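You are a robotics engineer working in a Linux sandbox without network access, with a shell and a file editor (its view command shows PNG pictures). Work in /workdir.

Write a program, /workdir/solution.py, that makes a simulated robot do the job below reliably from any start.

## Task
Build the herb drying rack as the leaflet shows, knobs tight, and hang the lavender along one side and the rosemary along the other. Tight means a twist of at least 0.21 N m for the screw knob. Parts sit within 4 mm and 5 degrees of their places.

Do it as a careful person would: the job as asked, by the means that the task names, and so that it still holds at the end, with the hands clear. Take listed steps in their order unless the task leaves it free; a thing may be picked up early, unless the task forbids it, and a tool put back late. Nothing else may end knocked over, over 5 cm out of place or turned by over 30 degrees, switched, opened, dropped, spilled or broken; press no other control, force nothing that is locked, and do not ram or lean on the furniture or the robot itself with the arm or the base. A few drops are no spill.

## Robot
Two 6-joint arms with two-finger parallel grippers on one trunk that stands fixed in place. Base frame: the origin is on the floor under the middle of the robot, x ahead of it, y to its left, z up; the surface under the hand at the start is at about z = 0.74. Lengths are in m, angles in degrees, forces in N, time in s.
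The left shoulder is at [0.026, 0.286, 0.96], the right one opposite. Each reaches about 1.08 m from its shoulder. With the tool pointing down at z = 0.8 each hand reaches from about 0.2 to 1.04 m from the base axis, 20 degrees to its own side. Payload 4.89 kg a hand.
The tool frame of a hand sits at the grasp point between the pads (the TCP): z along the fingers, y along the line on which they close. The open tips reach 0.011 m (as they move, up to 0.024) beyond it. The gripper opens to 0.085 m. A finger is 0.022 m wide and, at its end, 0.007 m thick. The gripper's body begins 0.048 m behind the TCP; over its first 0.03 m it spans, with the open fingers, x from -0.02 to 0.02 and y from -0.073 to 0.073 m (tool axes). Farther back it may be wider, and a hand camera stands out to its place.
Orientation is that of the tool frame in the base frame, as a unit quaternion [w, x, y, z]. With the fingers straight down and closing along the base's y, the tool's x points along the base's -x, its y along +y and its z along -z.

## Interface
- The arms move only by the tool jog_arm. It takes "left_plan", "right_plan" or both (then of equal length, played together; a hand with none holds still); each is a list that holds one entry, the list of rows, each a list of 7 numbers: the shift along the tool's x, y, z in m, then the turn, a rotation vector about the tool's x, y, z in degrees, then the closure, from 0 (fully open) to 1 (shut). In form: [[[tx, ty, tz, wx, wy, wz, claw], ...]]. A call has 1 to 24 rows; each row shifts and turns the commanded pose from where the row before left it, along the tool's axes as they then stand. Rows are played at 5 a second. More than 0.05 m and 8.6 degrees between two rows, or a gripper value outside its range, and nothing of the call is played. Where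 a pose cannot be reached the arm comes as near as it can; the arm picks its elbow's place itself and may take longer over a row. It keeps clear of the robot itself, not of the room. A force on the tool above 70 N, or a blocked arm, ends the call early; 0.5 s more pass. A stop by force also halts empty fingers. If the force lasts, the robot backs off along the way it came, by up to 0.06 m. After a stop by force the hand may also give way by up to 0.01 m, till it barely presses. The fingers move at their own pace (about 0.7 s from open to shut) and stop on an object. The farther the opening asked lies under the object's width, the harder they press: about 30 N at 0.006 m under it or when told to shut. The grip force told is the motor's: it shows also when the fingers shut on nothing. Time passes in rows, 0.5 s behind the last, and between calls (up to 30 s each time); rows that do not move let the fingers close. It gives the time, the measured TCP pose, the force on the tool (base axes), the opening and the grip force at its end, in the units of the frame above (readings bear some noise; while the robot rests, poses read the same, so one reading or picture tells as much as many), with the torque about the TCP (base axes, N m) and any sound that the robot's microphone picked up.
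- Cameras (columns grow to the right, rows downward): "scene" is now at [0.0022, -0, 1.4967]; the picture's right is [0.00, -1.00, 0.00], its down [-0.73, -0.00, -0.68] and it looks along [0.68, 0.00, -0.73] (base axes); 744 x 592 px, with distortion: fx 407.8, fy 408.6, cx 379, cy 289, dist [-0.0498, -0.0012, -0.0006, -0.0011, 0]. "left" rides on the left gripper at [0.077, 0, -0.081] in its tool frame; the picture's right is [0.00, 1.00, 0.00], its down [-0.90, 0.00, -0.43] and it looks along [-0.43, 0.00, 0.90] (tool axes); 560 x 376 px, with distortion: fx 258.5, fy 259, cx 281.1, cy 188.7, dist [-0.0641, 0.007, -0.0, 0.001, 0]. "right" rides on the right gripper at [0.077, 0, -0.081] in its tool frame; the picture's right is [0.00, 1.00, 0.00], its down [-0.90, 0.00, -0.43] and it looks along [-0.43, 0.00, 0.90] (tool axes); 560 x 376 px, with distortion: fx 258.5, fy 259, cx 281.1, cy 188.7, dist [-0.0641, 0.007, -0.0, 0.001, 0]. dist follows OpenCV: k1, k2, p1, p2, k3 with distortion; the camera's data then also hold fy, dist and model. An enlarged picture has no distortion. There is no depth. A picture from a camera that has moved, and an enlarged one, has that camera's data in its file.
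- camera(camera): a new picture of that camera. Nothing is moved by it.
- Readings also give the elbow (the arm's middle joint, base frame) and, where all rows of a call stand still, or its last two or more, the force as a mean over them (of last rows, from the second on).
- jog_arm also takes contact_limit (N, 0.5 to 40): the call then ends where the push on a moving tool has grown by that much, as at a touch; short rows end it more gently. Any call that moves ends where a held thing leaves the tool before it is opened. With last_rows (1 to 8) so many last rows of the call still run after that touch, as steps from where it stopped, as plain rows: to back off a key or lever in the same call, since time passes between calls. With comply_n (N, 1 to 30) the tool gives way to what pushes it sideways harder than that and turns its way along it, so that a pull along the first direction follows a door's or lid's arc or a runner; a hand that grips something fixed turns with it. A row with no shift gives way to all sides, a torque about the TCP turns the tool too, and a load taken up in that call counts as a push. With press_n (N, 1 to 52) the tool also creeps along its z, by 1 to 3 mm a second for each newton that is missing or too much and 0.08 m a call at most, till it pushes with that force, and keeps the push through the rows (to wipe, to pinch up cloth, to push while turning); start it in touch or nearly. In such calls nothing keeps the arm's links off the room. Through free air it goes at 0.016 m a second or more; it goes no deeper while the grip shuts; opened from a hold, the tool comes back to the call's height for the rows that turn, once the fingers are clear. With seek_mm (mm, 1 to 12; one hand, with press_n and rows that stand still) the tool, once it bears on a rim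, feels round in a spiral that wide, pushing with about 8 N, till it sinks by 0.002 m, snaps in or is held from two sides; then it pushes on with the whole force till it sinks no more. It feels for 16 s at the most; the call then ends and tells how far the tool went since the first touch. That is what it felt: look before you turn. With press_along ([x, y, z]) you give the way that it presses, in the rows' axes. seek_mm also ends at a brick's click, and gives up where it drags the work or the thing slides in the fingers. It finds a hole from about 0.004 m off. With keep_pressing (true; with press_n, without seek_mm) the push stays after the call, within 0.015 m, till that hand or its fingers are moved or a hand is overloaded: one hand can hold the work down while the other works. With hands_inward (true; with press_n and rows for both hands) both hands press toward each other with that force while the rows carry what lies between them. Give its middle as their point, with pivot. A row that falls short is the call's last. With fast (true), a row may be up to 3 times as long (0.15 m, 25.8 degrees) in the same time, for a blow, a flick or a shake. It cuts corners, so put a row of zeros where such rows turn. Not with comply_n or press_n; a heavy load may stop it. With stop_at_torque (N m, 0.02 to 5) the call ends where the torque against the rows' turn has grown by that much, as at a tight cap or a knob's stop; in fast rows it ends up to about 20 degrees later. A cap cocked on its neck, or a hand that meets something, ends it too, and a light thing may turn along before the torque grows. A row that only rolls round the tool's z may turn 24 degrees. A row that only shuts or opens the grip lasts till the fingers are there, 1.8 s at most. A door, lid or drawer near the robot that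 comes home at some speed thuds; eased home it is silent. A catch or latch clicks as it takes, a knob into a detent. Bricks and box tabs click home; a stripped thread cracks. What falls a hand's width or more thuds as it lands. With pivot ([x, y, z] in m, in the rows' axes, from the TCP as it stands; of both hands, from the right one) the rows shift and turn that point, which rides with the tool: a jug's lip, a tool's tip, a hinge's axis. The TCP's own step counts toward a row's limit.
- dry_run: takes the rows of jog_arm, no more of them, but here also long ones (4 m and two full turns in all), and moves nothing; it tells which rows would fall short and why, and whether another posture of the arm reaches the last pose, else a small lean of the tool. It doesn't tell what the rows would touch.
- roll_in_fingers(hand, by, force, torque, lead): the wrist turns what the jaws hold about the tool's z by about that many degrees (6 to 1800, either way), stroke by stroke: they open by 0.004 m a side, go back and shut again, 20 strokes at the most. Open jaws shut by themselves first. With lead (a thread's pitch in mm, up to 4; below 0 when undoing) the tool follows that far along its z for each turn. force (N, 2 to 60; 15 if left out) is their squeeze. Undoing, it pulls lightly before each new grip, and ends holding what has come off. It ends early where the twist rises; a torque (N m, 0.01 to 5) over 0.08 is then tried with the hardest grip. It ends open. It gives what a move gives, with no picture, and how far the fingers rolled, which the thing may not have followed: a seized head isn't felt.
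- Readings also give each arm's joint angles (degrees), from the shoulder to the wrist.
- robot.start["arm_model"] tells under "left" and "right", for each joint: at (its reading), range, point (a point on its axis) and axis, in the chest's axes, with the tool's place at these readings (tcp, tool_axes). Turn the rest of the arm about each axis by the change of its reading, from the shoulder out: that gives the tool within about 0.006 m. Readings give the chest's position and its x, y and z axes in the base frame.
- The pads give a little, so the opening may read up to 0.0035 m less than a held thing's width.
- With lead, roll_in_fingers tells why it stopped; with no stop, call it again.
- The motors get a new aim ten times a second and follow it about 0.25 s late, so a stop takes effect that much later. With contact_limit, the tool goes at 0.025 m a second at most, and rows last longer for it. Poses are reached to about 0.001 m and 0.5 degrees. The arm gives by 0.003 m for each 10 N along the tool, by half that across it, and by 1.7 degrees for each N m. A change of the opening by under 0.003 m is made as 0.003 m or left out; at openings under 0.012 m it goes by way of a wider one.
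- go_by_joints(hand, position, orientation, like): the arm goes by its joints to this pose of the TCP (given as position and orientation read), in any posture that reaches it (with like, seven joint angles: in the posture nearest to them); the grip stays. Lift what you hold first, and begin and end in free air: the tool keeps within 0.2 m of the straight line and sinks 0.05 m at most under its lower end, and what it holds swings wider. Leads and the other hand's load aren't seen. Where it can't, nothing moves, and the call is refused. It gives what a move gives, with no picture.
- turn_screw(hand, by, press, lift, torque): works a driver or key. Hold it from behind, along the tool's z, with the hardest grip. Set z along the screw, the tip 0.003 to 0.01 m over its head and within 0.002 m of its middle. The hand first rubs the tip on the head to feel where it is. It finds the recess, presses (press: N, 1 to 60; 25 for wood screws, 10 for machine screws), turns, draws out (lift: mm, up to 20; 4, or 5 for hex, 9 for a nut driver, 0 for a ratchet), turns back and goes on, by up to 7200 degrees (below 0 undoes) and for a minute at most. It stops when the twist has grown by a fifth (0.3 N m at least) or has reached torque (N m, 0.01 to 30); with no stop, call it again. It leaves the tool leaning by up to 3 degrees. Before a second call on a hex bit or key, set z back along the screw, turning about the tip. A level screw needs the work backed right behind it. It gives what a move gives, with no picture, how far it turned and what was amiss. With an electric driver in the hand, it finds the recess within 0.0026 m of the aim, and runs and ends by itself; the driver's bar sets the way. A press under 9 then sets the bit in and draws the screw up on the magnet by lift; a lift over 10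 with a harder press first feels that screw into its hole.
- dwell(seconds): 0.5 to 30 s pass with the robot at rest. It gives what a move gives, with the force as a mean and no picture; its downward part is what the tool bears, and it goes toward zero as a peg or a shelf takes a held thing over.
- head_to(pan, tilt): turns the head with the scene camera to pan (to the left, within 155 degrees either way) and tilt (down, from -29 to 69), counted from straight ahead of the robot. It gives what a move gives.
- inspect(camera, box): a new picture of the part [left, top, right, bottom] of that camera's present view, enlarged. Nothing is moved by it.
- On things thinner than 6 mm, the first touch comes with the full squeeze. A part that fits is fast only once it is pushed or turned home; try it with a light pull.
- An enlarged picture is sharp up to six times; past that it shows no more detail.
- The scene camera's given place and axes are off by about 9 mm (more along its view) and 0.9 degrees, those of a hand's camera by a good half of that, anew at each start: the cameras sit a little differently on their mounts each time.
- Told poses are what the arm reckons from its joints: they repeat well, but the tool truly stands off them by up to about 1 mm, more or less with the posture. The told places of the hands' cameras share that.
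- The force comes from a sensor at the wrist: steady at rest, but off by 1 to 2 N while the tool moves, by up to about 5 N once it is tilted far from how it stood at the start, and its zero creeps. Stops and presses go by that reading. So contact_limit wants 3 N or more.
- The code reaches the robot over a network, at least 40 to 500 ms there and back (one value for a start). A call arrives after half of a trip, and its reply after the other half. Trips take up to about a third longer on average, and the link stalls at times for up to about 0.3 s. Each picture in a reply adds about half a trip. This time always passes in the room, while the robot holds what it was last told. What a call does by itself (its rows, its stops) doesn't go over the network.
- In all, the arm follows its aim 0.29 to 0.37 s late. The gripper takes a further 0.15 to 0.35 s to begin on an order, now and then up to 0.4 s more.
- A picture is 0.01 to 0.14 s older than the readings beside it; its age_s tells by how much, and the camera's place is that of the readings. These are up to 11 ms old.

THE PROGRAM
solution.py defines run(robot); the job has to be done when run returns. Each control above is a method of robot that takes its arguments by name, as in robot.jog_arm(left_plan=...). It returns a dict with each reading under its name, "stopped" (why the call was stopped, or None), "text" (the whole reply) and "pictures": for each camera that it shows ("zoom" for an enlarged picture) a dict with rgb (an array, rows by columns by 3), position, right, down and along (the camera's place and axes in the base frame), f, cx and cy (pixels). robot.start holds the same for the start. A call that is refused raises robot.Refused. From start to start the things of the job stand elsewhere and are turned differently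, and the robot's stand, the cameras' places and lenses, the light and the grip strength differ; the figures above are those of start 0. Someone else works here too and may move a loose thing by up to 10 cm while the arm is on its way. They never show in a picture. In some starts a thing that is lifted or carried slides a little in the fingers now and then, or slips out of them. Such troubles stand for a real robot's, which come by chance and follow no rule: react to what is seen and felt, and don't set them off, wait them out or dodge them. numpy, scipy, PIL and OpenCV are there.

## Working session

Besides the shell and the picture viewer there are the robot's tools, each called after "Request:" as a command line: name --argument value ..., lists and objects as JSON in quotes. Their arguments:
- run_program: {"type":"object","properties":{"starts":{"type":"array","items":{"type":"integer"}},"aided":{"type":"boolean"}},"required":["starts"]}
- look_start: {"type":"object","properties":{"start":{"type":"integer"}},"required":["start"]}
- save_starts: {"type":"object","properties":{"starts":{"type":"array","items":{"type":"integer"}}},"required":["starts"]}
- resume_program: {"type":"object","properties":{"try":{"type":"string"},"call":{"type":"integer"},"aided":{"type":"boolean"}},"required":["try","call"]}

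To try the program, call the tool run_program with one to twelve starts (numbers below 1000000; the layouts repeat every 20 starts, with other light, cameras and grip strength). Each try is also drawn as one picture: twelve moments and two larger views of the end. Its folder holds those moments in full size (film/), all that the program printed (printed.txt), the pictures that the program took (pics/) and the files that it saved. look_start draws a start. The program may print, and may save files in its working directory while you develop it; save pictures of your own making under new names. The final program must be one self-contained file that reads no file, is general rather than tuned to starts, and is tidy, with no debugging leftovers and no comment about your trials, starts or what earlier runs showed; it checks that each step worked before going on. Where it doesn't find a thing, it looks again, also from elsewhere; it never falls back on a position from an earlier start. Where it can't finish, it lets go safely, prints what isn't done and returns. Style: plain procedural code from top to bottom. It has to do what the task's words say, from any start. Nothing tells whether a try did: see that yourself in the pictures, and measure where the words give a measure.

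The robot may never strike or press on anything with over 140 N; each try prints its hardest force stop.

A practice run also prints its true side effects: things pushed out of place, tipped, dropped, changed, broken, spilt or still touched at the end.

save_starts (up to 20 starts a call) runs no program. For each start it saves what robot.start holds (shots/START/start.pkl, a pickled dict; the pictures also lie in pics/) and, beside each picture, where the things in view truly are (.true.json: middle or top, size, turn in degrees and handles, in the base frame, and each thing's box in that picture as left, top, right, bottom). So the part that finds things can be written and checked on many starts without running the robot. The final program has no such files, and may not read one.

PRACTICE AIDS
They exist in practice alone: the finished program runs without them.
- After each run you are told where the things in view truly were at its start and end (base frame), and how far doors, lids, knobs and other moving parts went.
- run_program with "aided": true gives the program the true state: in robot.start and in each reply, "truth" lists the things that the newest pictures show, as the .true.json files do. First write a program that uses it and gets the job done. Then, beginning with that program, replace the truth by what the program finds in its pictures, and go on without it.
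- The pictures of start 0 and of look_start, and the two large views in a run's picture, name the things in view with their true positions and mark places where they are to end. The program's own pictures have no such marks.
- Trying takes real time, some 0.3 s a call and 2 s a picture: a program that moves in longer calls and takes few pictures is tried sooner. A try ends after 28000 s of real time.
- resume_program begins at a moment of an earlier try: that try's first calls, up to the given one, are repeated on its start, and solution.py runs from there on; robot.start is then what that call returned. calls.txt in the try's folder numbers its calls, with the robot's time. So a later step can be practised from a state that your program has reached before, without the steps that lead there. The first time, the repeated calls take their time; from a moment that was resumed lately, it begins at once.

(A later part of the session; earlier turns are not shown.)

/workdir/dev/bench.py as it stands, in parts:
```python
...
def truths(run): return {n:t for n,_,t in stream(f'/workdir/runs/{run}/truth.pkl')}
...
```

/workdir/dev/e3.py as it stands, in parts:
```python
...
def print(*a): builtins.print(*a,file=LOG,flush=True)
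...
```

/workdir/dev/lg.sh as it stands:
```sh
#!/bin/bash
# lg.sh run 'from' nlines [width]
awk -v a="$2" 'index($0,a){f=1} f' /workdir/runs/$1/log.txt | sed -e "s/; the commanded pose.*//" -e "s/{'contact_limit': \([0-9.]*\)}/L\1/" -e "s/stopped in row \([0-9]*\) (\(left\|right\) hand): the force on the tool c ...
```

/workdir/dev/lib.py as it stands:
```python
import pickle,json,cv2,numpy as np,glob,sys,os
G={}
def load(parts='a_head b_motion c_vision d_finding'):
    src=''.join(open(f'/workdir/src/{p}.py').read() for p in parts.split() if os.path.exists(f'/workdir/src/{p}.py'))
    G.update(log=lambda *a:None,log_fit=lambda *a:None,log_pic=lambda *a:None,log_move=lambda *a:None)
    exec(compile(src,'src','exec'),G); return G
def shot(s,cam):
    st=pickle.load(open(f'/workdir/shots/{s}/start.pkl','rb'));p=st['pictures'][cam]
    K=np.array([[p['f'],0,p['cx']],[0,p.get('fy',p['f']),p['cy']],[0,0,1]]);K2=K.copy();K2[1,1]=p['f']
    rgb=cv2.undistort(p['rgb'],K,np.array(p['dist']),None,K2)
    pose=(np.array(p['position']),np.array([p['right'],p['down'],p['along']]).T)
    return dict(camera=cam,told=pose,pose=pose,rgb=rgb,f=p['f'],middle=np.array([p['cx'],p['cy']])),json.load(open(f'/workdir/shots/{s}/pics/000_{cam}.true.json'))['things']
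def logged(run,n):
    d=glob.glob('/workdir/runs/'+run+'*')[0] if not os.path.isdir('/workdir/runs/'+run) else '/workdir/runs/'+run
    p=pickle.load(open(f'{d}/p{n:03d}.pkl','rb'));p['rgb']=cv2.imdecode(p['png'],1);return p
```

Request:
run_program --starts '[49,54,55,56,57,58,59,60,61,62,63,64]' --aided true

```text
start 49: the program ran to its end; ended at 1038 s after 366 calls; force stops 0; side effects: none; picture: runs/016_start49/film.png
truly, at the start (base frame, m): herb rack base middle [0.618, 0.036, 0.755], turned 172.0 degrees; rack post middle [0.742, 0.318, 0.848], turned -87.0 degrees; bud dish middle [0.507, 0.267, 0.753], turned -87.0 degrees; rack post middle [0.746, 0.243, 0.848], turned -87.0 degrees; bud dish middle [0.597, 0.272, 0.753], turned -87.0 degrees; slotted rail middle [0.614, 0.385, 0.75], turned 3.0 degrees; lavender bunch middle [0.532, -0.256, 0.756], turned -91.0 degrees; lavender bunch middle [0.532, -0.312, 0.756], turned -91.0 degrees; lavender bunch middle [0.532, -0.368, 0.756], turned -91.0 degrees; lavender bunch middle [0.532, -0.424, 0.756], turned -91.0 degrees; rosemary bunch middle [0.702, -0.256, 0.756], turned -91.0 degrees; rosemary bunch middle [0.702, -0.312, 0.756], turned -91.0 degrees; rosemary bunch middle [0.702, -0.368, 0.756], turned -91.0 degrees; rosemary bunch middle [0.702, -0.424, 0.756], turned -91.0 degrees; screw knob middle [0.674, 0.315, 0.754], turned 93.0 degrees; screw knob middle [0.678, 0.24, 0.754], turned 93.0 degrees
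truly, at the end (base frame, m): herb rack base middle [0.618, 0.036, 0.755], turned 172.0 degrees; rack post middle [0.494, 0.055, 0.851], turned -100.0 degrees; bud dish middle [0.673, 0.028, 0.774], turned -8.0 degrees; rack post middle [0.743, 0.018, 0.851], turned -100.0 degrees; bud dish middle [0.564, 0.044, 0.774], turned -9.0 degrees; slotted rail middle [0.619, 0.036, 0.938], turned -8.0 degrees; lavender bunch middle [0.535, 0.032, 0.89], turned 104.0 degrees; lavender bunch middle [0.63, 0.019, 0.89], turned 104.0 degrees; lavender bunch middle [0.583, 0.026, 0.89], turned 104.0 degrees; lavender bunch middle [0.678, 0.011, 0.89], turned 104.0 degrees; rosemary bunch middle [0.703, 0.041, 0.89], turned 104.0 degrees; rosemary bunch middle [0.656, 0.048, 0.89], turned 104.0 degrees; rosemary bunch middle [0.56, 0.062, 0.89], turned 104.0 degrees; rosemary bunch middle [0.608, 0.054, 0.89], turned 104.0 degrees; screw knob middle [0.494, 0.055, 0.954], turned 60.0 degrees; screw knob middle [0.743, 0.018, 0.954], turned 64.0 degrees
The rack is built and the herbs are hung.

start 54: the program ran to its end; ended at 1015 s after 396 calls; force stops 0; side effects: none; picture: runs/016_start54/film.png
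truly, at the start (base frame, m): herb rack base middle [0.665, 0.181, 0.755], turned -94.0 degrees; rack post middle [0.797, 0.477, 0.848], turned -91.0 degrees; bud dish middle [0.559, 0.444, 0.753], turned -91.0 degrees; rack post middle [0.795, 0.402, 0.848], turned -91.0 degrees; bud dish middle [0.65, 0.433, 0.753], turned -91.0 degrees; slotted rail middle [0.674, 0.553, 0.75], turned -1.0 degrees; lavender bunch middle [0.582, -0.056, 0.756], turned -91.0 degrees; lavender bunch middle [0.582, -0.112, 0.756], turned -91.0 degrees; lavender bunch middle [0.582, -0.168, 0.756], turned -91.0 degrees; lavender bunch middle [0.582, -0.224, 0.756], turned -91.0 degrees; rosemary bunch middle [0.752, -0.056, 0.756], turned -91.0 degrees; rosemary bunch middle [0.752, -0.112, 0.756], turned -91.0 degrees; rosemary bunch middle [0.752, -0.168, 0.756], turned -91.0 degrees; rosemary bunch middle [0.752, -0.224, 0.756], turned -91.0 degrees; screw knob middle [0.729, 0.479, 0.754], turned 89.0 degrees; screw knob middle [0.718, 0.391, 0.754], turned 37.0 degrees
truly, at the end (base frame, m): herb rack base middle [0.665, 0.181, 0.755], turned -94.0 degrees; rack post middle [0.674, 0.306, 0.851], turned -95.0 degrees; bud dish middle [0.662, 0.125, 0.774], turned -94.0 degrees; rack post middle [0.657, 0.055, 0.852], turned -95.0 degrees; bud dish middle [0.669, 0.235, 0.774], turned -94.0 degrees; slotted rail middle [0.666, 0.181, 0.938], turned -94.0 degrees; lavender bunch middle [0.677, 0.097, 0.89], turned 20.0 degrees; lavender bunch middle [0.679, 0.144, 0.89], turned 20.0 degrees; lavender bunch middle [0.684, 0.192, 0.89], turned 19.0 degrees; lavender bunch middle [0.687, 0.24, 0.89], turned 18.0 degrees; rosemary bunch middle [0.655, 0.264, 0.89], turned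 19.0 degrees; rosemary bunch middle [0.648, 0.168, 0.89], turned 19.0 degrees; rosemary bunch middle [0.645, 0.12, 0.89], turned 19.0 degrees; rosemary bunch middle [0.651, 0.216, 0.89], turned 18.0 degrees; screw knob middle [0.674, 0.306, 0.954], turned 59.0 degrees; screw knob middle [0.657, 0.056, 0.954], turned 17.0 degrees
Trying again: the dish is no longer where it was seen.
Trying again: the fingers met something on their way to the lavender.
The rack is built and the herbs are hung.

start 55: the program ran to its end; ended at 1022 s after 372 calls; force stops 0; side effects: rosemary bunch4 broken; picture: runs/016_start55/film.png
truly, at the start (base frame, m): herb rack base middle [0.662, 0.079, 0.755], turned -83.0 degrees; rack post middle [0.746, 0.391, 0.848], turned -88.0 degrees; bud dish middle [0.511, 0.345, 0.753], turned -88.0 degrees; rack post middle [0.749, 0.316, 0.848], turned -88.0 degrees; bud dish middle [0.6, 0.348, 0.753], turned -88.0 degrees; slotted rail middle [0.598, 0.458, 0.75], turned -175.0 degrees; lavender bunch middle [0.523, -0.143, 0.756], turned -90.0 degrees; lavender bunch middle [0.524, -0.199, 0.756], turned -90.0 degrees; lavender bunch middle [0.525, -0.255, 0.756], turned -90.0 degrees; lavender bunch middle [0.526, -0.311, 0.756], turned -90.0 degrees; rosemary bunch middle [0.693, -0.141, 0.756], turned -90.0 degrees; rosemary bunch middle [0.694, -0.197, 0.756], turned -90.0 degrees; rosemary bunch middle [0.695, -0.253, 0.756], turned -90.0 degrees; rosemary bunch middle [0.696, -0.309, 0.756], turned -90.0 degrees; screw knob middle [0.678, 0.389, 0.754], turned 92.0 degrees; screw knob middle [0.669, 0.301, 0.754], turned 114.0 degrees
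truly, at the end (base frame, m): herb rack base middle [0.662, 0.079, 0.755], turned -83.0 degrees; rack post middle [0.646, 0.203, 0.851], turned -84.0 degrees; bud dish middle [0.669, 0.024, 0.774], turned -83.0 degrees; rack post middle [0.678, -0.046, 0.852], turned -84.0 degrees; bud dish middle [0.655, 0.133, 0.774], turned -83.0 degrees; slotted rail middle [0.663, 0.079, 0.938], turned 97.0 degrees; lavender bunch middle [0.683, 0.047, 0.891], turned 30.0 degrees; lavender bunch middle [0.69, -0.002, 0.891], turned 29.0 degrees; lavender bunch middle [0.678, 0.094, 0.89], turned 30.0 degrees; lavender bunch middle [0.672, 0.141, 0.89], turned 31.0 degrees; rosemary bunch middle [0.637, 0.158, 0.89], turned 31.0 degrees; rosemary bunch middle [0.641, 0.111, 0.89], turned 30.0 degrees; rosemary bunch middle [0.648, 0.064, 0.89], turned 31.0 degrees; rosemary bunch middle [0.655, 0.016, 0.891], turned 33.0 degrees; screw knob middle [0.646, 0.203, 0.954], turned 61.0 degrees; screw knob middle [0.678, -0.045, 0.954], turned 100.0 degrees
The rack is built and the herbs are hung.

start 56: the program ran to its end; ended at 952 s after 368 calls; force stops 0; side effects: none; picture: runs/016_start56/film.png
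truly, at the start (base frame, m): herb rack base middle [0.711, 0.127, 0.755], turned -88.0 degrees; rack post middle [0.799, 0.448, 0.848], turned -90.0 degrees; bud dish middle [0.562, 0.408, 0.753], turned -90.0 degrees; rack post middle [0.799, 0.373, 0.848], turned -90.0 degrees; bud dish middle [0.652, 0.409, 0.753], turned -90.0 degrees; slotted rail middle [0.673, 0.521, 0.75], turned 0.0 degrees; lavender bunch middle [0.567, -0.106, 0.756], turned -89.0 degrees; lavender bunch middle [0.569, -0.162, 0.756], turned -89.0 degrees; lavender bunch middle [0.571, -0.218, 0.756], turned -89.0 degrees; lavender bunch middle [0.573, -0.274, 0.756], turned -89.0 degrees; rosemary bunch middle [0.737, -0.1, 0.756], turned -89.0 degrees; rosemary bunch middle [0.739, -0.156, 0.756], turned -89.0 degrees; rosemary bunch middle [0.741, -0.212, 0.756], turned -89.0 degrees; rosemary bunch middle [0.743, -0.268, 0.756], turned -89.0 degrees; screw knob middle [0.731, 0.448, 0.754], turned 90.0 degrees; screw knob middle [0.731, 0.373, 0.754], turned 90.0 degrees
truly, at the end (base frame, m): herb rack base middle [0.711, 0.127, 0.755], turned -88.0 degrees; rack post middle [0.707, 0.253, 0.851], turned -90.0 degrees; bud dish middle [0.713, 0.072, 0.774], turned -88.0 degrees; rack post middle [0.714, 0.001, 0.851], turned -90.0 degrees; bud dish middle [0.709, 0.182, 0.774], turned -89.0 degrees; slotted rail middle [0.711, 0.128, 0.938], turned -88.0 degrees; lavender bunch middle [0.729, 0.046, 0.89], turned 24.0 degrees; lavender bunch middle [0.724, 0.189, 0.89], turned 25.0 degrees; lavender bunch middle [0.726, 0.141, 0.89], turned 23.0 degrees; lavender bunch middle [0.729, 0.093, 0.89], turned 24.0 degrees; rosemary bunch middle [0.693, 0.209, 0.89], turned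 24.0 degrees; rosemary bunch middle [0.695, 0.113, 0.89], turned 25.0 degrees; rosemary bunch middle [0.694, 0.162, 0.89], turned 24.0 degrees; rosemary bunch middle [0.696, 0.066, 0.89], turned 25.0 degrees; screw knob middle [0.707, 0.253, 0.954], turned 61.0 degrees; screw knob middle [0.714, 0.001, 0.954], turned 66.0 degrees
The rack is built and the herbs are hung.

start 57: the program ran to its end; ended at 1057 s after 429 calls; force stops 0; side effects: none; picture: runs/016_start57/film.png
truly, at the start (base frame, m): herb rack base middle [0.678, -0.024, 0.755], turned -73.0 degrees; rack post middle [0.792, 0.297, 0.848], turned -87.0 degrees; bud dish middle [0.557, 0.247, 0.753], turned -87.0 degrees; rack post middle [0.796, 0.222, 0.848], turned -87.0 degrees; bud dish middle [0.647, 0.251, 0.753], turned -87.0 degrees; slotted rail middle [0.664, 0.364, 0.75], turned 3.0 degrees; lavender bunch middle [0.582, -0.256, 0.756], turned -91.0 degrees; lavender bunch middle [0.582, -0.312, 0.756], turned -91.0 degrees; lavender bunch middle [0.582, -0.368, 0.756], turned -91.0 degrees; lavender bunch middle [0.582, -0.424, 0.756], turned -91.0 degrees; rosemary bunch middle [0.752, -0.256, 0.756], turned -91.0 degrees; rosemary bunch middle [0.752, -0.312, 0.756], turned -91.0 degrees; rosemary bunch middle [0.752, -0.368, 0.756], turned -91.0 degrees; rosemary bunch middle [0.752, -0.424, 0.756], turned -91.0 degrees; screw knob middle [0.73, 0.266, 0.754], turned -3.0 degrees; screw knob middle [0.718, 0.19, 0.754], turned -50.0 degrees
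truly, at the end (base frame, m): herb rack base middle [0.629, -0.023, 0.755], turned -73.0 degrees; rack post middle [0.592, 0.097, 0.851], turned -74.0 degrees; bud dish middle [0.646, -0.076, 0.774], turned -73.0 degrees; rack post middle [0.667, -0.144, 0.851], turned -74.0 degrees; bud dish middle [0.613, 0.029, 0.774], turned -73.0 degrees; slotted rail middle [0.629, -0.023, 0.938], turned -72.0 degrees; lavender bunch middle [0.641, -0.005, 0.89], turned 40.0 degrees; lavender bunch middle [0.656, -0.051, 0.89], turned 40.0 degrees; lavender bunch middle [0.67, -0.097, 0.89], turned 41.0 degrees; lavender bunch middle [0.626, 0.041, 0.89], turned 40.0 degrees; rosemary bunch middle [0.59, 0.05, 0.89], turned 40.0 degrees; rosemary bunch middle [0.603, 0.006, 0.89], turned 40.0 degrees; rosemary bunch middle [0.634, -0.086, 0.89], turned 41.0 degrees; rosemary bunch middle [0.619, -0.041, 0.89], turned 41.0 degrees; screw knob middle [0.592, 0.097, 0.954], turned -33.0 degrees; screw knob middle [0.667, -0.144, 0.954], turned -149.0 degrees
Trying again: the fingers did not shut on the knob.
Trying again: the knob does not go into its seat.
The rack is built and the herbs are hung.

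start 58: the program ran to its end; ended at 1135 s after 434 calls; force stops 0; side effects: none; picture: runs/016_start58/film.png
truly, at the start (base frame, m): herb rack base middle [0.837, 0.138, 0.755], turned -77.0 degrees; rack post middle [0.893, 0.447, 0.848], turned -90.0 degrees; bud dish middle [0.656, 0.408, 0.753], turned -90.0 degrees; rack post middle [0.893, 0.372, 0.848], turned -90.0 degrees; bud dish middle [0.746, 0.408, 0.753], turned -90.0 degrees; slotted rail middle [0.768, 0.52, 0.75], turned 0.0 degrees; lavender bunch middle [0.671, -0.098, 0.756], turned -88.0 degrees; lavender bunch middle [0.674, -0.154, 0.756], turned -88.0 degrees; lavender bunch middle [0.677, -0.21, 0.756], turned -88.0 degrees; lavender bunch middle [0.68, -0.266, 0.756], turned -88.0 degrees; rosemary bunch middle [0.841, -0.089, 0.756], turned -88.0 degrees; rosemary bunch middle [0.844, -0.145, 0.756], turned -88.0 degrees; rosemary bunch middle [0.847, -0.201, 0.756], turned -88.0 degrees; rosemary bunch middle [0.85, -0.257, 0.756], turned -88.0 degrees; screw knob middle [0.805, 0.422, 0.754], turned 17.0 degrees; screw knob middle [0.85, 0.368, 0.754], turned 154.0 degrees
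truly, at the end (base frame, m): herb rack base middle [0.748, 0.135, 0.755], turned -77.0 degrees; rack post middle [0.776, 0.012, 0.851], turned -78.0 degrees; bud dish middle [0.735, 0.189, 0.774], turned -77.0 degrees; rack post middle [0.719, 0.257, 0.851], turned -78.0 degrees; bud dish middle [0.76, 0.082, 0.774], turned -77.0 degrees; slotted rail middle [0.748, 0.135, 0.938], turned -77.0 degrees; lavender bunch middle [0.761, 0.152, 0.89], turned 37.0 degrees; lavender bunch middle [0.772, 0.105, 0.89], turned 36.0 degrees; lavender bunch middle [0.783, 0.059, 0.89], turned 36.0 degrees; lavender bunch middle [0.75, 0.198, 0.89], turned 35.0 degrees; rosemary bunch middle [0.715, 0.212, 0.89], turned 38.0 degrees; rosemary bunch middle [0.747, 0.071, 0.89], turned 38.0 degrees; rosemary bunch middle [0.725, 0.165, 0.89], turned 35.0 degrees; rosemary bunch middle [0.736, 0.118, 0.89], turned 37.0 degrees; screw knob middle [0.719, 0.257, 0.954], turned -45.0 degrees; screw knob middle [0.776, 0.012, 0.954], turned 142.0 degrees
The rack is built and the herbs are hung.

start 59: the program ran to its end; ended at 958 s after 395 calls; force stops 0; side effects: none; picture: runs/016_start59/film.png
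truly, at the start (base frame, m): herb rack base middle [0.615, 0.18, 0.755], turned -82.0 degrees; rack post middle [0.692, 0.493, 0.848], turned -91.0 degrees; bud dish middle [0.454, 0.459, 0.753], turned -91.0 degrees; rack post middle [0.69, 0.419, 0.848], turned -91.0 degrees; bud dish middle [0.544, 0.457, 0.753], turned -91.0 degrees; slotted rail middle [0.568, 0.569, 0.75], turned -1.0 degrees; lavender bunch middle [0.479, -0.059, 0.756], turned -92.0 degrees; lavender bunch middle [0.478, -0.115, 0.756], turned -92.0 degrees; lavender bunch middle [0.477, -0.171, 0.756], turned -92.0 degrees; lavender bunch middle [0.475, -0.227, 0.756], turned -92.0 degrees; rosemary bunch middle [0.649, -0.063, 0.756], turned -92.0 degrees; rosemary bunch middle [0.648, -0.119, 0.756], turned -92.0 degrees; rosemary bunch middle [0.647, -0.175, 0.756], turned -92.0 degrees; rosemary bunch middle [0.645, -0.231, 0.756], turned -92.0 degrees; screw knob middle [0.625, 0.505, 0.754], turned 86.0 degrees; screw knob middle [0.633, 0.39, 0.754], turned 22.0 degrees
truly, at the end (base frame, m): herb rack base middle [0.615, 0.18, 0.755], turned -82.0 degrees; rack post middle [0.598, 0.305, 0.851], turned -84.0 degrees; bud dish middle [0.622, 0.126, 0.774], turned -82.0 degrees; rack post middle [0.633, 0.056, 0.851], turned -84.0 degrees; bud dish middle [0.608, 0.235, 0.774], turned -82.0 degrees; slotted rail middle [0.616, 0.179, 0.938], turned -82.0 degrees; lavender bunch middle [0.644, 0.101, 0.89], turned 29.0 degrees; lavender bunch middle [0.638, 0.147, 0.89], turned 32.0 degrees; lavender bunch middle [0.63, 0.195, 0.89], turned 30.0 degrees; lavender bunch middle [0.622, 0.242, 0.89], turned 32.0 degrees; rosemary bunch middle [0.589, 0.259, 0.89], turned 32.0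 degrees; rosemary bunch middle [0.594, 0.212, 0.89], turned 31.0 degrees; rosemary bunch middle [0.601, 0.165, 0.89], turned 31.0 degrees; rosemary bunch middle [0.609, 0.115, 0.89], turned 30.0 degrees; screw knob middle [0.598, 0.305, 0.954], turned 58.0 degrees; screw knob middle [0.633, 0.056, 0.954], turned -12.0 degrees
Trying again: the fingers met something on their way to the rosemary.
The rack is built and the herbs are hung.

start 60: the program ran to its end; ended at 964 s after 384 calls; force stops 0; side effects: none; picture: runs/016_start60/film.png
truly, at the start (base frame, m): herb rack base middle [0.688, -0.029, 0.755], turned -94.0 degrees; rack post middle [0.791, 0.318, 0.848], turned -89.0 degrees; bud dish middle [0.555, 0.275, 0.753], turned -89.0 degrees; rack post middle [0.792, 0.243, 0.848], turned -89.0 degrees; bud dish middle [0.645, 0.276, 0.753], turned -89.0 degrees; slotted rail middle [0.664, 0.389, 0.75], turned 1.0 degrees; lavender bunch middle [0.58, -0.251, 0.756], turned -94.0 degrees; lavender bunch middle [0.577, -0.307, 0.756], turned -94.0 degrees; lavender bunch middle [0.574, -0.363, 0.756], turned -94.0 degrees; lavender bunch middle [0.571, -0.419, 0.756], turned -94.0 degrees; rosemary bunch middle [0.75, -0.261, 0.756], turned -94.0 degrees; rosemary bunch middle [0.747, -0.317, 0.756], turned -94.0 degrees; rosemary bunch middle [0.744, -0.373, 0.756], turned -94.0 degrees; rosemary bunch middle [0.74, -0.429, 0.756], turned -94.0 degrees; screw knob middle [0.748, 0.326, 0.754], turned 60.0 degrees; screw knob middle [0.709, 0.255, 0.754], turned -90.0 degrees
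truly, at the end (base frame, m): herb rack base middle [0.68, 0.004, 0.755], turned -94.0 degrees; rack post middle [0.689, 0.13, 0.851], turned -96.0 degrees; bud dish middle [0.676, -0.05, 0.774], turned -94.0 degrees; rack post middle [0.671, -0.121, 0.852], turned -95.0 degrees; bud dish middle [0.684, 0.06, 0.774], turned -94.0 degrees; slotted rail middle [0.681, 0.005, 0.938], turned -94.0 degrees; lavender bunch middle [0.692, -0.079, 0.891], turned 18.0 degrees; lavender bunch middle [0.699, 0.016, 0.89], turned 18.0 degrees; lavender bunch middle [0.694, -0.032, 0.89], turned 18.0 degrees; lavender bunch middle [0.701, 0.064, 0.89], turned 20.0 degrees; rosemary bunch middle [0.67, 0.088, 0.89], turned 20.0 degrees; rosemary bunch middle [0.666, 0.041, 0.89], turned 19.0 degrees; rosemary bunch middle [0.664, -0.008, 0.89], turned 19.0 degrees; rosemary bunch middle [0.66, -0.055, 0.891], turned 20.0 degrees; screw knob middle [0.671, -0.12, 0.954], turned 51.0 degrees; screw knob middle [0.689, 0.13, 0.954], turned -119.0 degrees
Trying again: the left hand was stopped: stopped in row 2 (left hand): the held thing left the tool; the commanded pose is now the measured one.
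The rack is built and the herbs are hung.

start 61: the program ran to its end; ended at 1032 s after 372 calls; force stops 0; side effects: none; picture: runs/016_start61/film.png
truly, at the start (base frame, m): herb rack base middle [0.618, 0.085, 0.755], turned -160.0 degrees; rack post middle [0.744, 0.424, 0.848], turned -89.0 degrees; bud dish middle [0.508, 0.382, 0.753], turned -89.0 degrees; rack post middle [0.745, 0.349, 0.848], turned -89.0 degrees; bud dish middle [0.598, 0.383, 0.753], turned -89.0 degrees; slotted rail middle [0.618, 0.495, 0.75], turned 1.0 degrees; lavender bunch middle [0.532, -0.151, 0.756], turned -94.0 degrees; lavender bunch middle [0.529, -0.207, 0.756], turned -94.0 degrees; lavender bunch middle [0.526, -0.263, 0.756], turned -94.0 degrees; lavender bunch middle [0.524, -0.319, 0.756], turned -94.0 degrees; rosemary bunch middle [0.701, -0.159, 0.756], turned -94.0 degrees; rosemary bunch middle [0.699, -0.215, 0.756], turned -94.0 degrees; rosemary bunch middle [0.696, -0.271, 0.756], turned -94.0 degrees; rosemary bunch middle [0.693, -0.327, 0.756], turned -94.0 degrees; screw knob middle [0.684, 0.43, 0.754], turned 37.0 degrees; screw knob middle [0.693, 0.36, 0.754], turned 26.0 degrees
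truly, at the end (base frame, m): herb rack base middle [0.618, 0.085, 0.755], turned -160.0 degrees; rack post middle [0.5, 0.041, 0.851], turned -70.0 degrees; bud dish middle [0.67, 0.104, 0.774], turned 20.0 degrees; rack post middle [0.736, 0.129, 0.851], turned -71.0 degrees; bud dish middle [0.566, 0.067, 0.774], turned 20.0 degrees; slotted rail middle [0.617, 0.086, 0.938], turned 20.0 degrees; lavender bunch middle [0.545, 0.042, 0.89], turned -47.0 degrees; lavender bunch middle [0.59, 0.059, 0.89], turned -46.0 degrees; lavender bunch middle [0.635, 0.074, 0.89], turned -46.0 degrees; lavender bunch middle [0.68, 0.092, 0.89], turned -48.0 degrees; rosemary bunch middle [0.689, 0.128, 0.89], turned -47.0 degrees; rosemary bunch middle [0.645, 0.112, 0.89], turned -47.0 degrees; rosemary bunch middle [0.554, 0.078, 0.89], turned -48.0 degrees; rosemary bunch middle [0.6, 0.095, 0.89], turned -46.0 degrees; screw knob middle [0.5, 0.041, 0.954], turned 4.0 degrees; screw knob middle [0.736, 0.129, 0.954], turned -11.0 degrees
The rack is built and the herbs are hung.

start 62: the program ran to its end; ended at 965 s after 361 calls; force stops 0; side effects: none; picture: runs/016_start62/film.png
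truly, at the start (base frame, m): herb rack base middle [0.588, 0.048, 0.755], turned -106.0 degrees; rack post middle [0.691, 0.357, 0.848], turned -91.0 degrees; bud dish middle [0.454, 0.323, 0.753], turned -91.0 degrees; rack post middle [0.69, 0.282, 0.848], turned -91.0 degrees; bud dish middle [0.544, 0.321, 0.753], turned -91.0 degrees; slotted rail middle [0.568, 0.433, 0.75], turned -1.0 degrees; lavender bunch middle [0.487, -0.199, 0.756], turned -93.0 degrees; lavender bunch middle [0.486, -0.255, 0.756], turned -93.0 degrees; lavender bunch middle [0.484, -0.311, 0.756], turned -93.0 degrees; lavender bunch middle [0.482, -0.367, 0.756], turned -93.0 degrees; rosemary bunch middle [0.657, -0.205, 0.756], turned -93.0 degrees; rosemary bunch middle [0.655, -0.261, 0.756], turned -93.0 degrees; rosemary bunch middle [0.654, -0.317, 0.756], turned -93.0 degrees; rosemary bunch middle [0.652, -0.373, 0.756], turned -93.0 degrees; screw knob middle [0.633, 0.371, 0.754], turned -87.0 degrees; screw knob middle [0.615, 0.293, 0.754], turned -144.0 degrees
truly, at the end (base frame, m): herb rack base middle [0.588, 0.048, 0.755], turned -106.0 degrees; rack post middle [0.623, 0.168, 0.851], turned -107.0 degrees; bud dish middle [0.572, -0.005, 0.774], turned -106.0 degrees; rack post middle [0.552, -0.073, 0.851], turned -107.0 degrees; bud dish middle [0.603, 0.1, 0.774], turned -106.0 degrees; slotted rail middle [0.589, 0.048, 0.938], turned -106.0 degrees; lavender bunch middle [0.594, 0.009, 0.89], turned 7.0 degrees; lavender bunch middle [0.621, 0.102, 0.89], turned 7.0 degrees; lavender bunch middle [0.581, -0.036, 0.89], turned 6.0 degrees; lavender bunch middle [0.607, 0.056, 0.89], turned 6.0 degrees; rosemary bunch middle [0.596, 0.131, 0.89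], turned 7.0 degrees; rosemary bunch middle [0.583, 0.086, 0.89], turned 8.0 degrees; rosemary bunch middle [0.57, 0.038, 0.89], turned 7.0 degrees; rosemary bunch middle [0.556, -0.008, 0.89], turned 7.0 degrees; screw knob middle [0.552, -0.073, 0.954], turned -109.0 degrees; screw knob middle [0.623, 0.168, 0.954], turned -170.0 degrees
The rack is built and the herbs are hung.

start 63: the program ran to its end; ended at 1150 s after 385 calls; force stops 0; side effects: none; picture: runs/016_start63/film.png
truly, at the start (base frame, m): herb rack base middle [0.628, 0.193, 0.755], turned -88.0 degrees; rack post middle [0.743, 0.497, 0.848], turned -90.0 degrees; bud dish middle [0.506, 0.458, 0.753], turned -90.0 degrees; rack post middle [0.743, 0.422, 0.848], turned -90.0 degrees; bud dish middle [0.596, 0.458, 0.753], turned -90.0 degrees; slotted rail middle [0.618, 0.57, 0.75], turned 0.0 degrees; lavender bunch middle [0.531, -0.046, 0.756], turned -93.0 degrees; lavender bunch middle [0.529, -0.102, 0.756], turned -93.0 degrees; lavender bunch middle [0.528, -0.158, 0.756], turned -93.0 degrees; lavender bunch middle [0.526, -0.213, 0.756], turned -93.0 degrees; rosemary bunch middle [0.701, -0.051, 0.756], turned -93.0 degrees; rosemary bunch middle [0.699, -0.107, 0.756], turned -93.0 degrees; rosemary bunch middle [0.698, -0.163, 0.756], turned -93.0 degrees; rosemary bunch middle [0.696, -0.219, 0.756], turned -93.0 degrees; screw knob middle [0.689, 0.504, 0.754], turned 72.0 degrees; screw knob middle [0.675, 0.422, 0.754], turned 90.0 degrees
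truly, at the end (base frame, m): herb rack base middle [0.628, 0.193, 0.755], turned -88.0 degrees; rack post middle [0.624, 0.319, 0.852], turned -89.0 degrees; bud dish middle [0.629, 0.138, 0.774], turned -89.0 degrees; rack post middle [0.631, 0.068, 0.852], turned -89.0 degrees; bud dish middle [0.626, 0.248, 0.774], turned -89.0 degrees; slotted rail middle [0.628, 0.194, 0.938], turned -88.0 degrees; lavender bunch middle [0.647, 0.111, 0.891], turned 24.0 degrees; lavender bunch middle [0.645, 0.207, 0.89], turned 24.0 degrees; lavender bunch middle [0.643, 0.255, 0.89], turned 26.0 degrees; lavender bunch middle [0.645, 0.16, 0.89], turned 24.0 degrees; rosemary bunch middle [0.61, 0.276, 0.89], turned 25.0 degrees; rosemary bunch middle [0.611, 0.228, 0.89], turned 25.0 degrees; rosemary bunch middle [0.613, 0.18, 0.89], turned 24.0 degrees; rosemary bunch middle [0.613, 0.132, 0.891], turned 25.0 degrees; screw knob middle [0.631, 0.068, 0.954], turned 56.0 degrees; screw knob middle [0.624, 0.319, 0.954], turned 65.0 degrees
Trying again: the knob did not get tight.
Trying again: the knob did not get tight.
The rack is built and the herbs are hung.

start 64: the program ran to its end; ended at 1035 s after 374 calls; force stops 0; side effects: none; picture: runs/016_start64/film.png
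truly, at the start (base frame, m): herb rack base middle [0.665, -0.088, 0.755], turned 9.0 degrees; rack post middle [0.799, 0.282, 0.848], turned -89.0 degrees; bud dish middle [0.562, 0.241, 0.753], turned -89.0 degrees; rack post middle [0.799, 0.207, 0.848], turned -89.0 degrees; bud dish middle [0.652, 0.242, 0.753], turned -89.0 degrees; slotted rail middle [0.673, 0.354, 0.75], turned 1.0 degrees; lavender bunch middle [0.585, -0.251, 0.756], turned -95.0 degrees; lavender bunch middle [0.582, -0.307, 0.756], turned -95.0 degrees; lavender bunch middle [0.578, -0.363, 0.756], turned -95.0 degrees; lavender bunch middle [0.574, -0.419, 0.756], turned -95.0 degrees; rosemary bunch middle [0.755, -0.263, 0.756], turned -95.0 degrees; rosemary bunch middle [0.751, -0.319, 0.756], turned -95.0 degrees; rosemary bunch middle [0.748, -0.374, 0.756], turned -95.0 degrees; rosemary bunch middle [0.744, -0.43, 0.756], turned -95.0 degrees; screw knob middle [0.756, 0.291, 0.754], turned -72.0 degrees; screw knob middle [0.751, 0.21, 0.754], turned -141.0 degrees
truly, at the end (base frame, m): herb rack base middle [0.664, 0.0, 0.755], turned 9.0 degrees; rack post middle [0.788, 0.021, 0.851], turned -82.0 degrees; bud dish middle [0.718, 0.01, 0.774], turned 10.0 degrees; rack post middle [0.54, -0.02, 0.851], turned -82.0 degrees; bud dish middle [0.61, -0.009, 0.774], turned 10.0 degrees; slotted rail middle [0.664, 0.001, 0.938], turned 10.0 degrees; lavender bunch middle [0.586, -0.029, 0.89], turned -57.0 degrees; lavender bunch middle [0.632, -0.021, 0.89], turned -56.0 degrees; lavender bunch middle [0.728, -0.005, 0.89], turned -58.0 degrees; lavender bunch middle [0.68, -0.013, 0.89], turned -57.0 degrees; rosemary bunch middle [0.742, 0.031, 0.89], turned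 -56.0 degrees; rosemary bunch middle [0.695, 0.022, 0.89], turned -58.0 degrees; rosemary bunch middle [0.601, 0.007, 0.89], turned -57.0 degrees; rosemary bunch middle [0.648, 0.015, 0.89], turned -56.0 degrees; screw knob middle [0.54, -0.02, 0.954], turned -108.0 degrees; screw knob middle [0.788, 0.021, 0.954], turned -164.0 degrees
The rack is built and the herbs are hung.
```

```bash
cd /workdir; grep -n "== rosemary" runs/016_start55/log.txt; dev/lg.sh 016_start55 '== rosemary (-1, -0.0615)' 45 200; dev/lg.sh 016_start55 '== rosemary (1, -0.0615)' 45 200
```

```text
410:== rosemary (-1, -0.0615) 0 790.4
459:== rosemary (-1, -0.0135) 0 847.5
506:== rosemary (-1, 0.0345) 0 904.4
555:== rosemary (-1, 0.0825) 0 960.9
== rosemary (-1, -0.0615) 0 790.4
 t=796 r p=[ 777.6 -327.4 854.4] z=[0.1 0.1] yaw=0.2 F=[0.2, -0.1, 0.9] T=[0. 0.01 0.05] w=31.2 g=0 
pic 69 right f=231
spot rosemary [[0.359, 0.765, -0.253, 180.0], [0.348, 0.762, -0.2, 176.0], [0.347, 0.765, -0.31, 180.0]]
FIT [69] bunch sup=0.98 m=19 at=[ 763.4 -308.2 751.1] yaw=-179.5 d=[-3.1 -1.8 -1.5] [0.5 1. 0. ] err=[-4.6 0.2 -2.4] tilt=93
 t=800 r p=[ 764.2 -308.7 851.7] z=[-0.1 0.1] yaw=0.3 F=[-0.3, 0.3, 0.8] T=[-0.06 -0.06 0. ] w=31.2 g=0 
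pic 70 right f=231
spot rosemary [[0.624, 0.763, -0.198, 180.0], [0.599, 0.763, -0.253, 180.0], [0.522, 0.766, -0.308, 180.0]]
FIT [70] bunch sup=0.95 m=19 at=[ 763.4 -308.2 752. ] yaw=-179.3 d=[-2.2 -0. -2.4] [ 0.7 1.3 -0. ] err=[-4.6 -0. -1.9] tilt=93
 t=804 r p=[ 742.6 -308.7 797.6] z=[-1.6 -0.2] yaw=0.8 F=[0.1, 0.4, 0.1] T=[-0.04 -0.02 0.04] w=31.2 g=0 
pic 71 right f=527
FIT [70, 71] bunch sup=0.71 m=17 at=[ 763.6 -308.1 752.1] yaw=-179.4 d=[ 0.1 -0.1 0.2] [-0. 0.5 -0. ] err=[-4.4 0.2 -2.4] tilt=93
 t=806 r p=[ 741.8 -308.5 769.9] z=[-1.3 -0.2] yaw=1.0 F=[0.0, 0.2, 0.6] T=[-0.03 -0.02 0.02] w=31.2 g=0 L4.0 
 t=808 r p=[ 741.9 -308.5 770.1] z=[-1.3 -0.2] yaw=1.0 F=[0.2, 0.0, 0.3] T=[-0.01 0.01 0.01] w=17.5 g=14 
 t=810 r p=[ 741.5 -308.6 840.6] z=[-1.3 -0.2] yaw=0.8 F=[-0.4, 0.5, -0.3] T=[-0.08 -0.06 -0.01] w=17.5 g=14 
 t=814 r p=[ 589.1 -200.5 1019.6] z=[-0.2 40.5] yaw=90.0 F=[0.6, 2.3, 0.5] T=[-0.24 0.09 0.17] w=17.5 g=14 
 t=818 l p=[ 654.8 -141.6 1054.5] z=[ -0. -40.4] yaw=0.0 F=[-0.7, 0.1, -0.8] T=[-0.03 -0.04 0.15] w=39.8 g=0 
pic 72 left f=574
FIT [72] collar sup=0.89 m=10 at=[ 590.1 -174.4 1023.2] yaw=0.0 d=[ 1. -1.7 0.4] [ 0. -0. 0.] err=[ 1.1 -2.4 -4.7] tilt=46
 t=820 l p=[ 590.5 -144.9 1053. ] z=[ 0.2 -40.4] yaw=0.2 F=[-0.5, -0.1, -0.6] T=[0.02 0. 0.11] w=31.6 g=0 
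pic 73 left f=596
FIT [72, 73] collar sup=0.75 m=13 at=[ 590.6 -174. 1023.7] yaw=0.0 d=[ 0.6 -0. 0.7] [-0. -0. -0.] err=[ 0.6 -1.9 -4.2] tilt=46
 t=822 l p=[ 591.1 -163.7 1033.8] z=[ -0.1 -40.4] yaw=0.0 F=[-0.8, 1.2, -0.4] T=[-0.1 -0.05 0.14] w=31.6 g=0 L4.0 
 t=824 l p=[ 591. -163.3 1034.3] z=[ -0.1 -40.3] yaw=0.0 F=[-0.7, 1.4, -0.2] T=[-0.1 -0.02 0.13] w=17.9 g=14 
 t=826 r p=[ 589.1 -200.5 1019.5] z=[-0.2 40.5] yaw=90.0 F=[0.7, 2.8, -0.2] T=[-0.23 0.1 0.16] w=31.6 g=0 
 t=828 r p=[ 589. -285.4 1105.2] z=[-0.1 40.4] yaw=89.9 F=[-0.1, 2.1, 0.7] T=[-0.26 0.05 0.06] w=31.6 g=0 
 t=832 l p=[614.9 10.5 983.6] z=[-0.3 -0.2] yaw=6.9 F=[-0.8, -0.4, 0.1] T=[ 0.09 -0.08 0.03] w=17.2 g=11 
pic 74 left f=548
FIT [74] bunch sup=0.74 m=3 at=[614.8 9.6 969. ] yaw=6.9 d=[ 0.5 -0.7 0. ] [ 0.2 -0. 0. ] err=[ 1.4 0.7 -4. ] tilt=1
FIT [74] rail sup=1.00 m=3 at=[663.7 78.8 944.6] yaw=-83.1 d=[ 0.2 0.5 -0. ] [-0. -0. -0.] err=[ 0.6 -0.2 0.6] tilt=0
 t=834 l p=[628.9 13.2 984.5] z=[0.1 0. ] yaw=6.9 F=[-1.4, -0.9, 0.0] T=[ 0.14 -0.19 0.02] w=17.2 g=12 
 t=836 l p=[655. 16.9 983.6] z=[0.1 0. ] yaw=6.9 F=[-1.7, -0.9, -0.1] T=[ 0.14 -0.21 0.03] w=17.2 g=12 L3.0 
pic 75 left f=550
FIT [75] bunch sup=0.76 m=4 at=[655.1 15.7 969.1] yaw=7.0 d=[ 0.3 -0.7 -0. ] [ 0.2 -0. 0. ] err=[ 1.1 1. -3.9] tilt=1
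FIT [75] rail sup=0.76 m=3 at=[663.8 78.9 944.8] yaw=-83.1 d=[0.1 0.6 0.1] [0. 0. 0.] err=[ 0.7 -0.1 0.8] tilt=0
 t=838 l p=[654.9 16.3 982.3] z=[0.1 0. ] yaw=7.0 F=[-0.7, -0.9, 0.1] T=[ 0.14 -0.08 0.04] w=17.2 g=12 L4.0 
 t=839 l p=[654.8 16.3 982.4] z=[0.1 0. ] yaw=7.0 F=[-0.8, -0.9, 0.3] T=[ 0.14 -0.09 0.02] w=17.2 g=12 
miss [ 0.6 0.3 -0. ]
 t=840 l p=[655.7 16.4 982.7] z=[0.1 0. ] yaw=7.0 F=[-1.0, -1.2, -0.2] T=[ 0.17 -0.13 0.02] w=17.2 g=12 
miss [-0.3 0.2 -0. ]
 t=842 l p=[656.1 16.2 973.7] z=[0.1 0. ] yaw=7.0 F=[-1.2, -0.4, 0.8] T=[ 0.03 -0.14 0.03] w=17.2 g=12 L3.0 ['TOUCH4
set_down [ 0.7 -0.4 -1. ]
 t=844 l p=[656.1 16.3 973.7] z=[0.1 0. ] yaw=7.0 F=[-1.1, -0.5, 0.1] T=[ 0.1 -0.14 0.04] w=27.7 g=0 
 t=845 l p=[ 653.9 16. 1009.4] z=[0.1 0. ] yaw=7.0 F=[-0.8, -0.8, -0.7] T=[ 0.12 -0.1 0. ] w=40.6 g=0 
pic 76 left f=1025
```

```bash
cd /workdir/dev; python3 - <<'E'
from bench import *
T=truths('016_start55')
for n in (69,71,72,73,74,75,76,77):
    for t in T[n]:
        if 'rosemary' in t['name'] and (n>71 and t['centre'][2]>0.8 or abs(t['centre'][1]+0.309)<0.01): print(n,{k:v for k,v in t.items() if k not in('box',)})
E
cd ..; ls runs/016_start55 | grep -v '^p[0-9]'; grep -h heard runs/016_start55/log.txt | cut -c1-250; grep -E ' [lr] p=' runs/016_start55/log.txt | awk '{ if ($0 ~ /w=1[5-9]\./) print }' | sed -e 's/.* t=\([0-9]*\) \([lr]\).*F=\(\[[^]]*\]\).*w=\([0-9.]*\) g=\([0-9]*\).*/\1\2:\4\/\5/' | tr '\n' ' '
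```

```text
69 {'name': 'rosemary bunch', 'centre': [0.696, -0.309, 0.756], 'size': [0.032, 0.032, 0.145], 'yaw': -90.0, 'tilt': 93, 'foot_top_z': [0.732, 0.781]}
71 {'name': 'rosemary bunch', 'centre': [0.696, -0.309, 0.756], 'size': [0.032, 0.032, 0.145], 'yaw': -90.0, 'tilt': 93, 'foot_top_z': [0.732, 0.781]}
72 {'name': 'rosemary bunch', 'centre': [0.589, -0.223, 0.977], 'size': [0.032, 0.032, 0.145], 'yaw': 15.0, 'tilt': 46, 'foot_top_z': [0.912, 1.042]}
73 {'name': 'rosemary bunch', 'centre': [0.59, -0.223, 0.977], 'size': [0.032, 0.032, 0.145], 'yaw': 15.0, 'tilt': 46, 'foot_top_z': [0.912, 1.042]}
74 {'name': 'rosemary bunch', 'centre': [0.613, 0.009, 0.901], 'size': [0.032, 0.032, 0.145], 'yaw': 33.0, 'tilt': 1, 'foot_top_z': [0.828, 0.974]}
75 {'name': 'rosemary bunch', 'centre': [0.654, 0.015, 0.901], 'size': [0.032, 0.032, 0.145], 'yaw': 33.0, 'tilt': 1, 'foot_top_z': [0.828, 0.974]}
76 {'name': 'rosemary bunch', 'centre': [0.655, 0.016, 0.891], 'size': [0.032, 0.032, 0.145], 'yaw': 33.0, 'tilt': 0, 'foot_top_z': [0.818, 0.963]}
77 {'name': 'rosemary bunch', 'centre': [0.655, 0.016, 0.891], 'size': [0.032, 0.032, 0.145], 'yaw': 33.0, 'tilt': 0, 'foot_top_z': [0.818, 0.963]}
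calls.txt
film
film.png
fits.pkl
jobs.pkl
log.txt
pics
printed.txt
solution.py
state_dish.pkl
state_knobs.pkl
state_post.pkl
state_rail.pkl
state_ready.pkl
truth.pkl
597r:17.9/14 599r:17.9/13 604r:17.9/13 613l:17.5/15 621l:17.5/14 623l:17.5/14 625l:17.5/15 627l:17.5/14 628l:17.5/14 630l:17.5/14 647r:17.5/15 649r:17.5/11 654r:17.5/12 663l:17.5/15 670l:17.5/15 672l:17.5/15 675l:17.5/14 676l:17.5/15 678l:17.5/15 679l:17.5/15 681l:17.5/15 682l:17.5/15 684l:17.5/15 702r:17.5/12 704r:17.5/13 709r:17.5/13 719l:17.9/14 726l:17.5/13 728l:17.5/13 730l:17.5/12 732l:17.5/12 733l:17.5/12 735l:17.5/13 753r:17.9/13 754r:17.9/13 759r:17.9/13 769l:17.9/15 776l:17.5/14 778l:17.5/14 780l:17.5/13 782l:17.5/13 784l:17.5/13 785l:17.5/14 808r:17.5/14 810r:17.5/14 814r:17.5/14 824l:17.9/14 832l:17.2/11 834l:17.2/12 836l:17.2/12 838l:17.2/12 839l:17.2/12 840l:17.2/12 842l:17.2/12 866r:17.5/13 868r:17.5/13 872r:17.5/13 883l:18.3/15 890l:17.9/14 892l:17.9/14 894l:17.9/14 896l:17.9/14 898l:17.9/14 899l:17.9/14 922r:17.9/13 924r:17.9/14 928r:17.9/13 938l:17.9/15 945l:17.9/13 947l:17.9/13 949l:17.9/13 951l:17.9/13 953l:17.9/14 954l:17.9/14 956l:17.9/14 979r:17.5/14 980r:17.5/13 985r:17.5/14 995l:17.9/15 1003l:17.5/14 1005l:17.5/14 1007l:17.5/14 1009l:17.5/14 1010l:17.5/14 1012l:17.5/14 
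```

```bash
cd /workdir; for r in runs/01[56]_*; do echo -n "$r: "; grep -E ' [lr] p=' $r/log.txt | grep -E 'w=1[5-9]\.' | sed -e 's/.* t=\([0-9]*\) \([lr]\).*F=\(\[[^]]*\]\).*w=\([0-9.]*\) g=\([0-9]*\).*/\2 \4 \5/' | awk '$3>0{n[$1]++; g[$1]+=$3; if($3>m[$1])m[$1]=$3; if(!($1 in w)||$2<w[$1])w[$1]=$2} END{for(h in n) printf "%s mean %.1f max %d minw %.1f | ",h,g[h]/n[h],m[h],w[h]; print ""}'; done; python3 dev/ov.py /workdir/runs/016_start55 3 71r 72r 73r 74r 75r 77r
```

```text
runs/015_start41: l mean 9.5 max 11 minw 18.0 | r mean 8.5 max 10 minw 17.7 | 
runs/015_start42: l mean 8.9 max 10 minw 18.0 | r mean 7.9 max 9 minw 18.0 | 
runs/015_start43: l mean 13.2 max 15 minw 17.5 | r mean 11.8 max 14 minw 17.5 | 
runs/015_start44: l mean 10.3 max 12 minw 17.9 | r mean 9.7 max 11 minw 17.5 | 
runs/015_start46: l mean 13.9 max 15 minw 17.5 | r mean 12.2 max 14 minw 17.5 | 
runs/015_start47: l mean 13.7 max 16 minw 17.2 | r mean 12.5 max 14 minw 17.5 | 
runs/015_start48: l mean 10.3 max 11 minw 17.9 | r mean 9.8 max 11 minw 17.9 | 
runs/015_start49: 
runs/015_start50: l mean 12.0 max 13 minw 17.5 | r mean 11.4 max 12 minw 17.5 | 
runs/015_start51: l mean 12.0 max 14 minw 17.6 | r mean 9.8 max 11 minw 17.6 | 
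runs/015_start52: l mean 8.9 max 10 minw 17.9 | r mean 8.2 max 9 minw 17.9 | 
runs/015_start53: l mean 8.8 max 10 minw 18.1 | r mean 7.8 max 9 minw 18.1 | 
runs/016_start49: l mean 11.5 max 13 minw 17.5 | r mean 9.6 max 12 minw 17.5 | 
runs/016_start54: l mean 9.1 max 11 minw 17.9 | r mean 8.3 max 10 minw 17.9 | 
runs/016_start55: l mean 13.7 max 15 minw 17.2 | r mean 13.2 max 15 minw 17.5 | 
runs/016_start56: l mean 11.8 max 13 minw 17.5 | r mean 9.3 max 10 minw 17.9 | 
runs/016_start57: l mean 12.7 max 34 minw 8.0 | r mean 8.0 max 9 minw 18.0 | 
runs/016_start58: l mean 12.9 max 16 minw 17.3 | r mean 13.3 max 14 minw 17.5 | 
runs/016_start59: l mean 8.8 max 10 minw 18.0 | r mean 8.5 max 9 minw 18.0 | 
runs/016_start60: l mean 7.7 max 8 minw 18.0 | r mean 7.0 max 8 minw 18.0 | 
runs/016_start61: l mean 11.4 max 13 minw 17.5 | r mean 11.1 max 20 minw 17.5 | 
runs/016_start62: l mean 11.0 max 13 minw 17.5 | r mean 9.8 max 12 minw 17.5 | 
runs/016_start63: l mean 9.0 max 10 minw 18.0 | r mean 7.7 max 8 minw 18.0 | 
runs/016_start64: l mean 11.6 max 12 minw 17.6 | r mean 9.8 max 12 minw 17.6 | 
```

View /tmp/a.png

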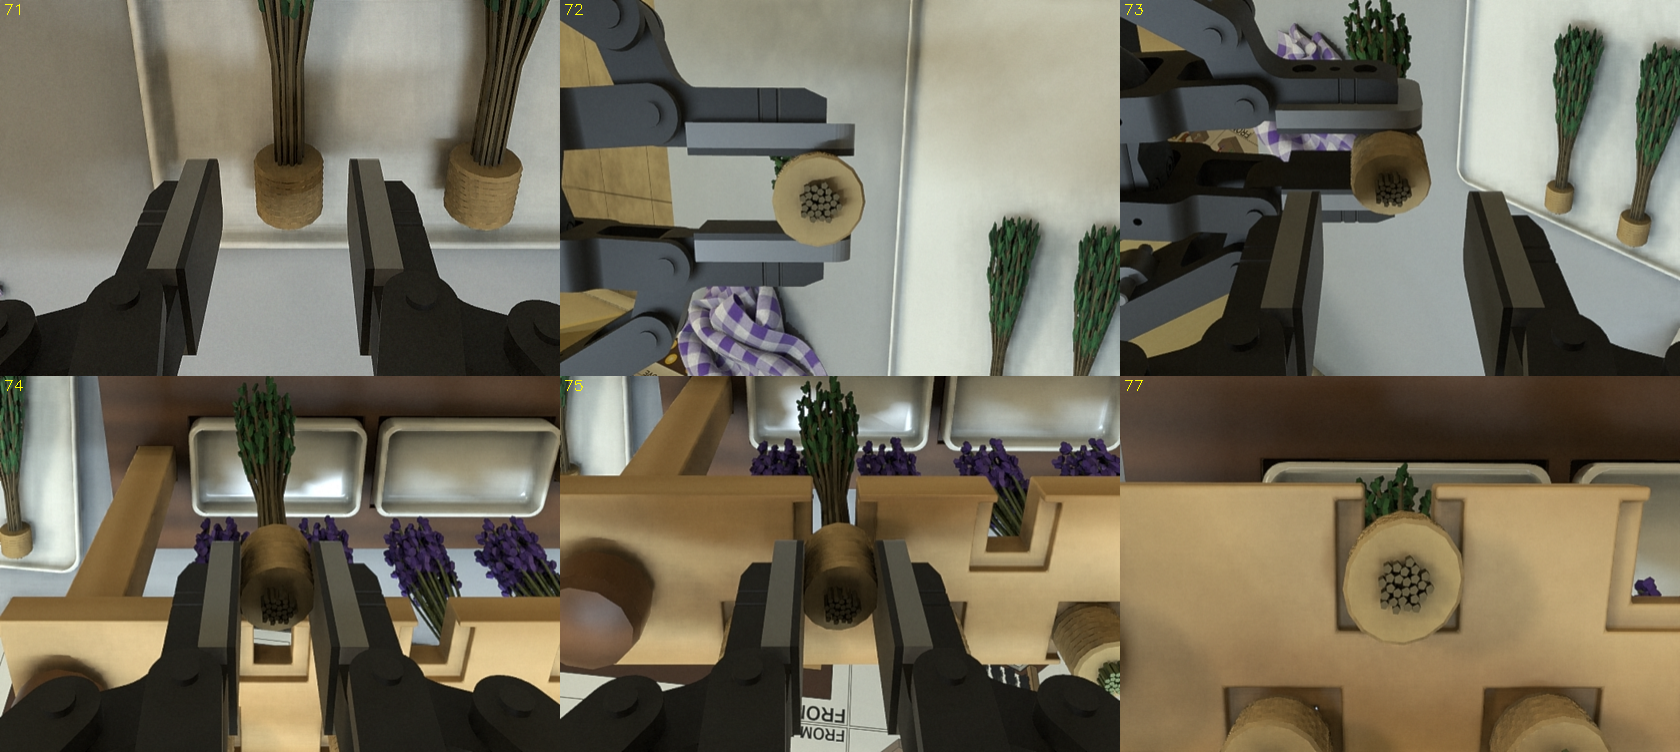

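```bash
cd /workdir; awk '$0 ~ /(80[4-9]|81[0-9]|82[0-9]|83[0-2])\./' runs/016_start55/calls.txt | cut -c1-130 | head -30; cat > solution.py <<'E'
def run(robot):
    print(robot.start["time"], robot.start["left_grip_width"], robot.start["right_grip_width"])
E
```

```text
251 804.0 s inspect
252 806.5 s jog_arm
253 808.1 s jog_arm
254 809.7 s jog_arm
255 814.4 s jog_arm
256 817.6 s jog_arm
257 817.9 s inspect
258 819.7 s jog_arm
259 820.0 s inspect
260 822.4 s jog_arm
261 824.2 s jog_arm
262 826.0 s jog_arm
263 827.7 s jog_arm
264 831.7 s jog_arm
265 832.0 s inspect
```

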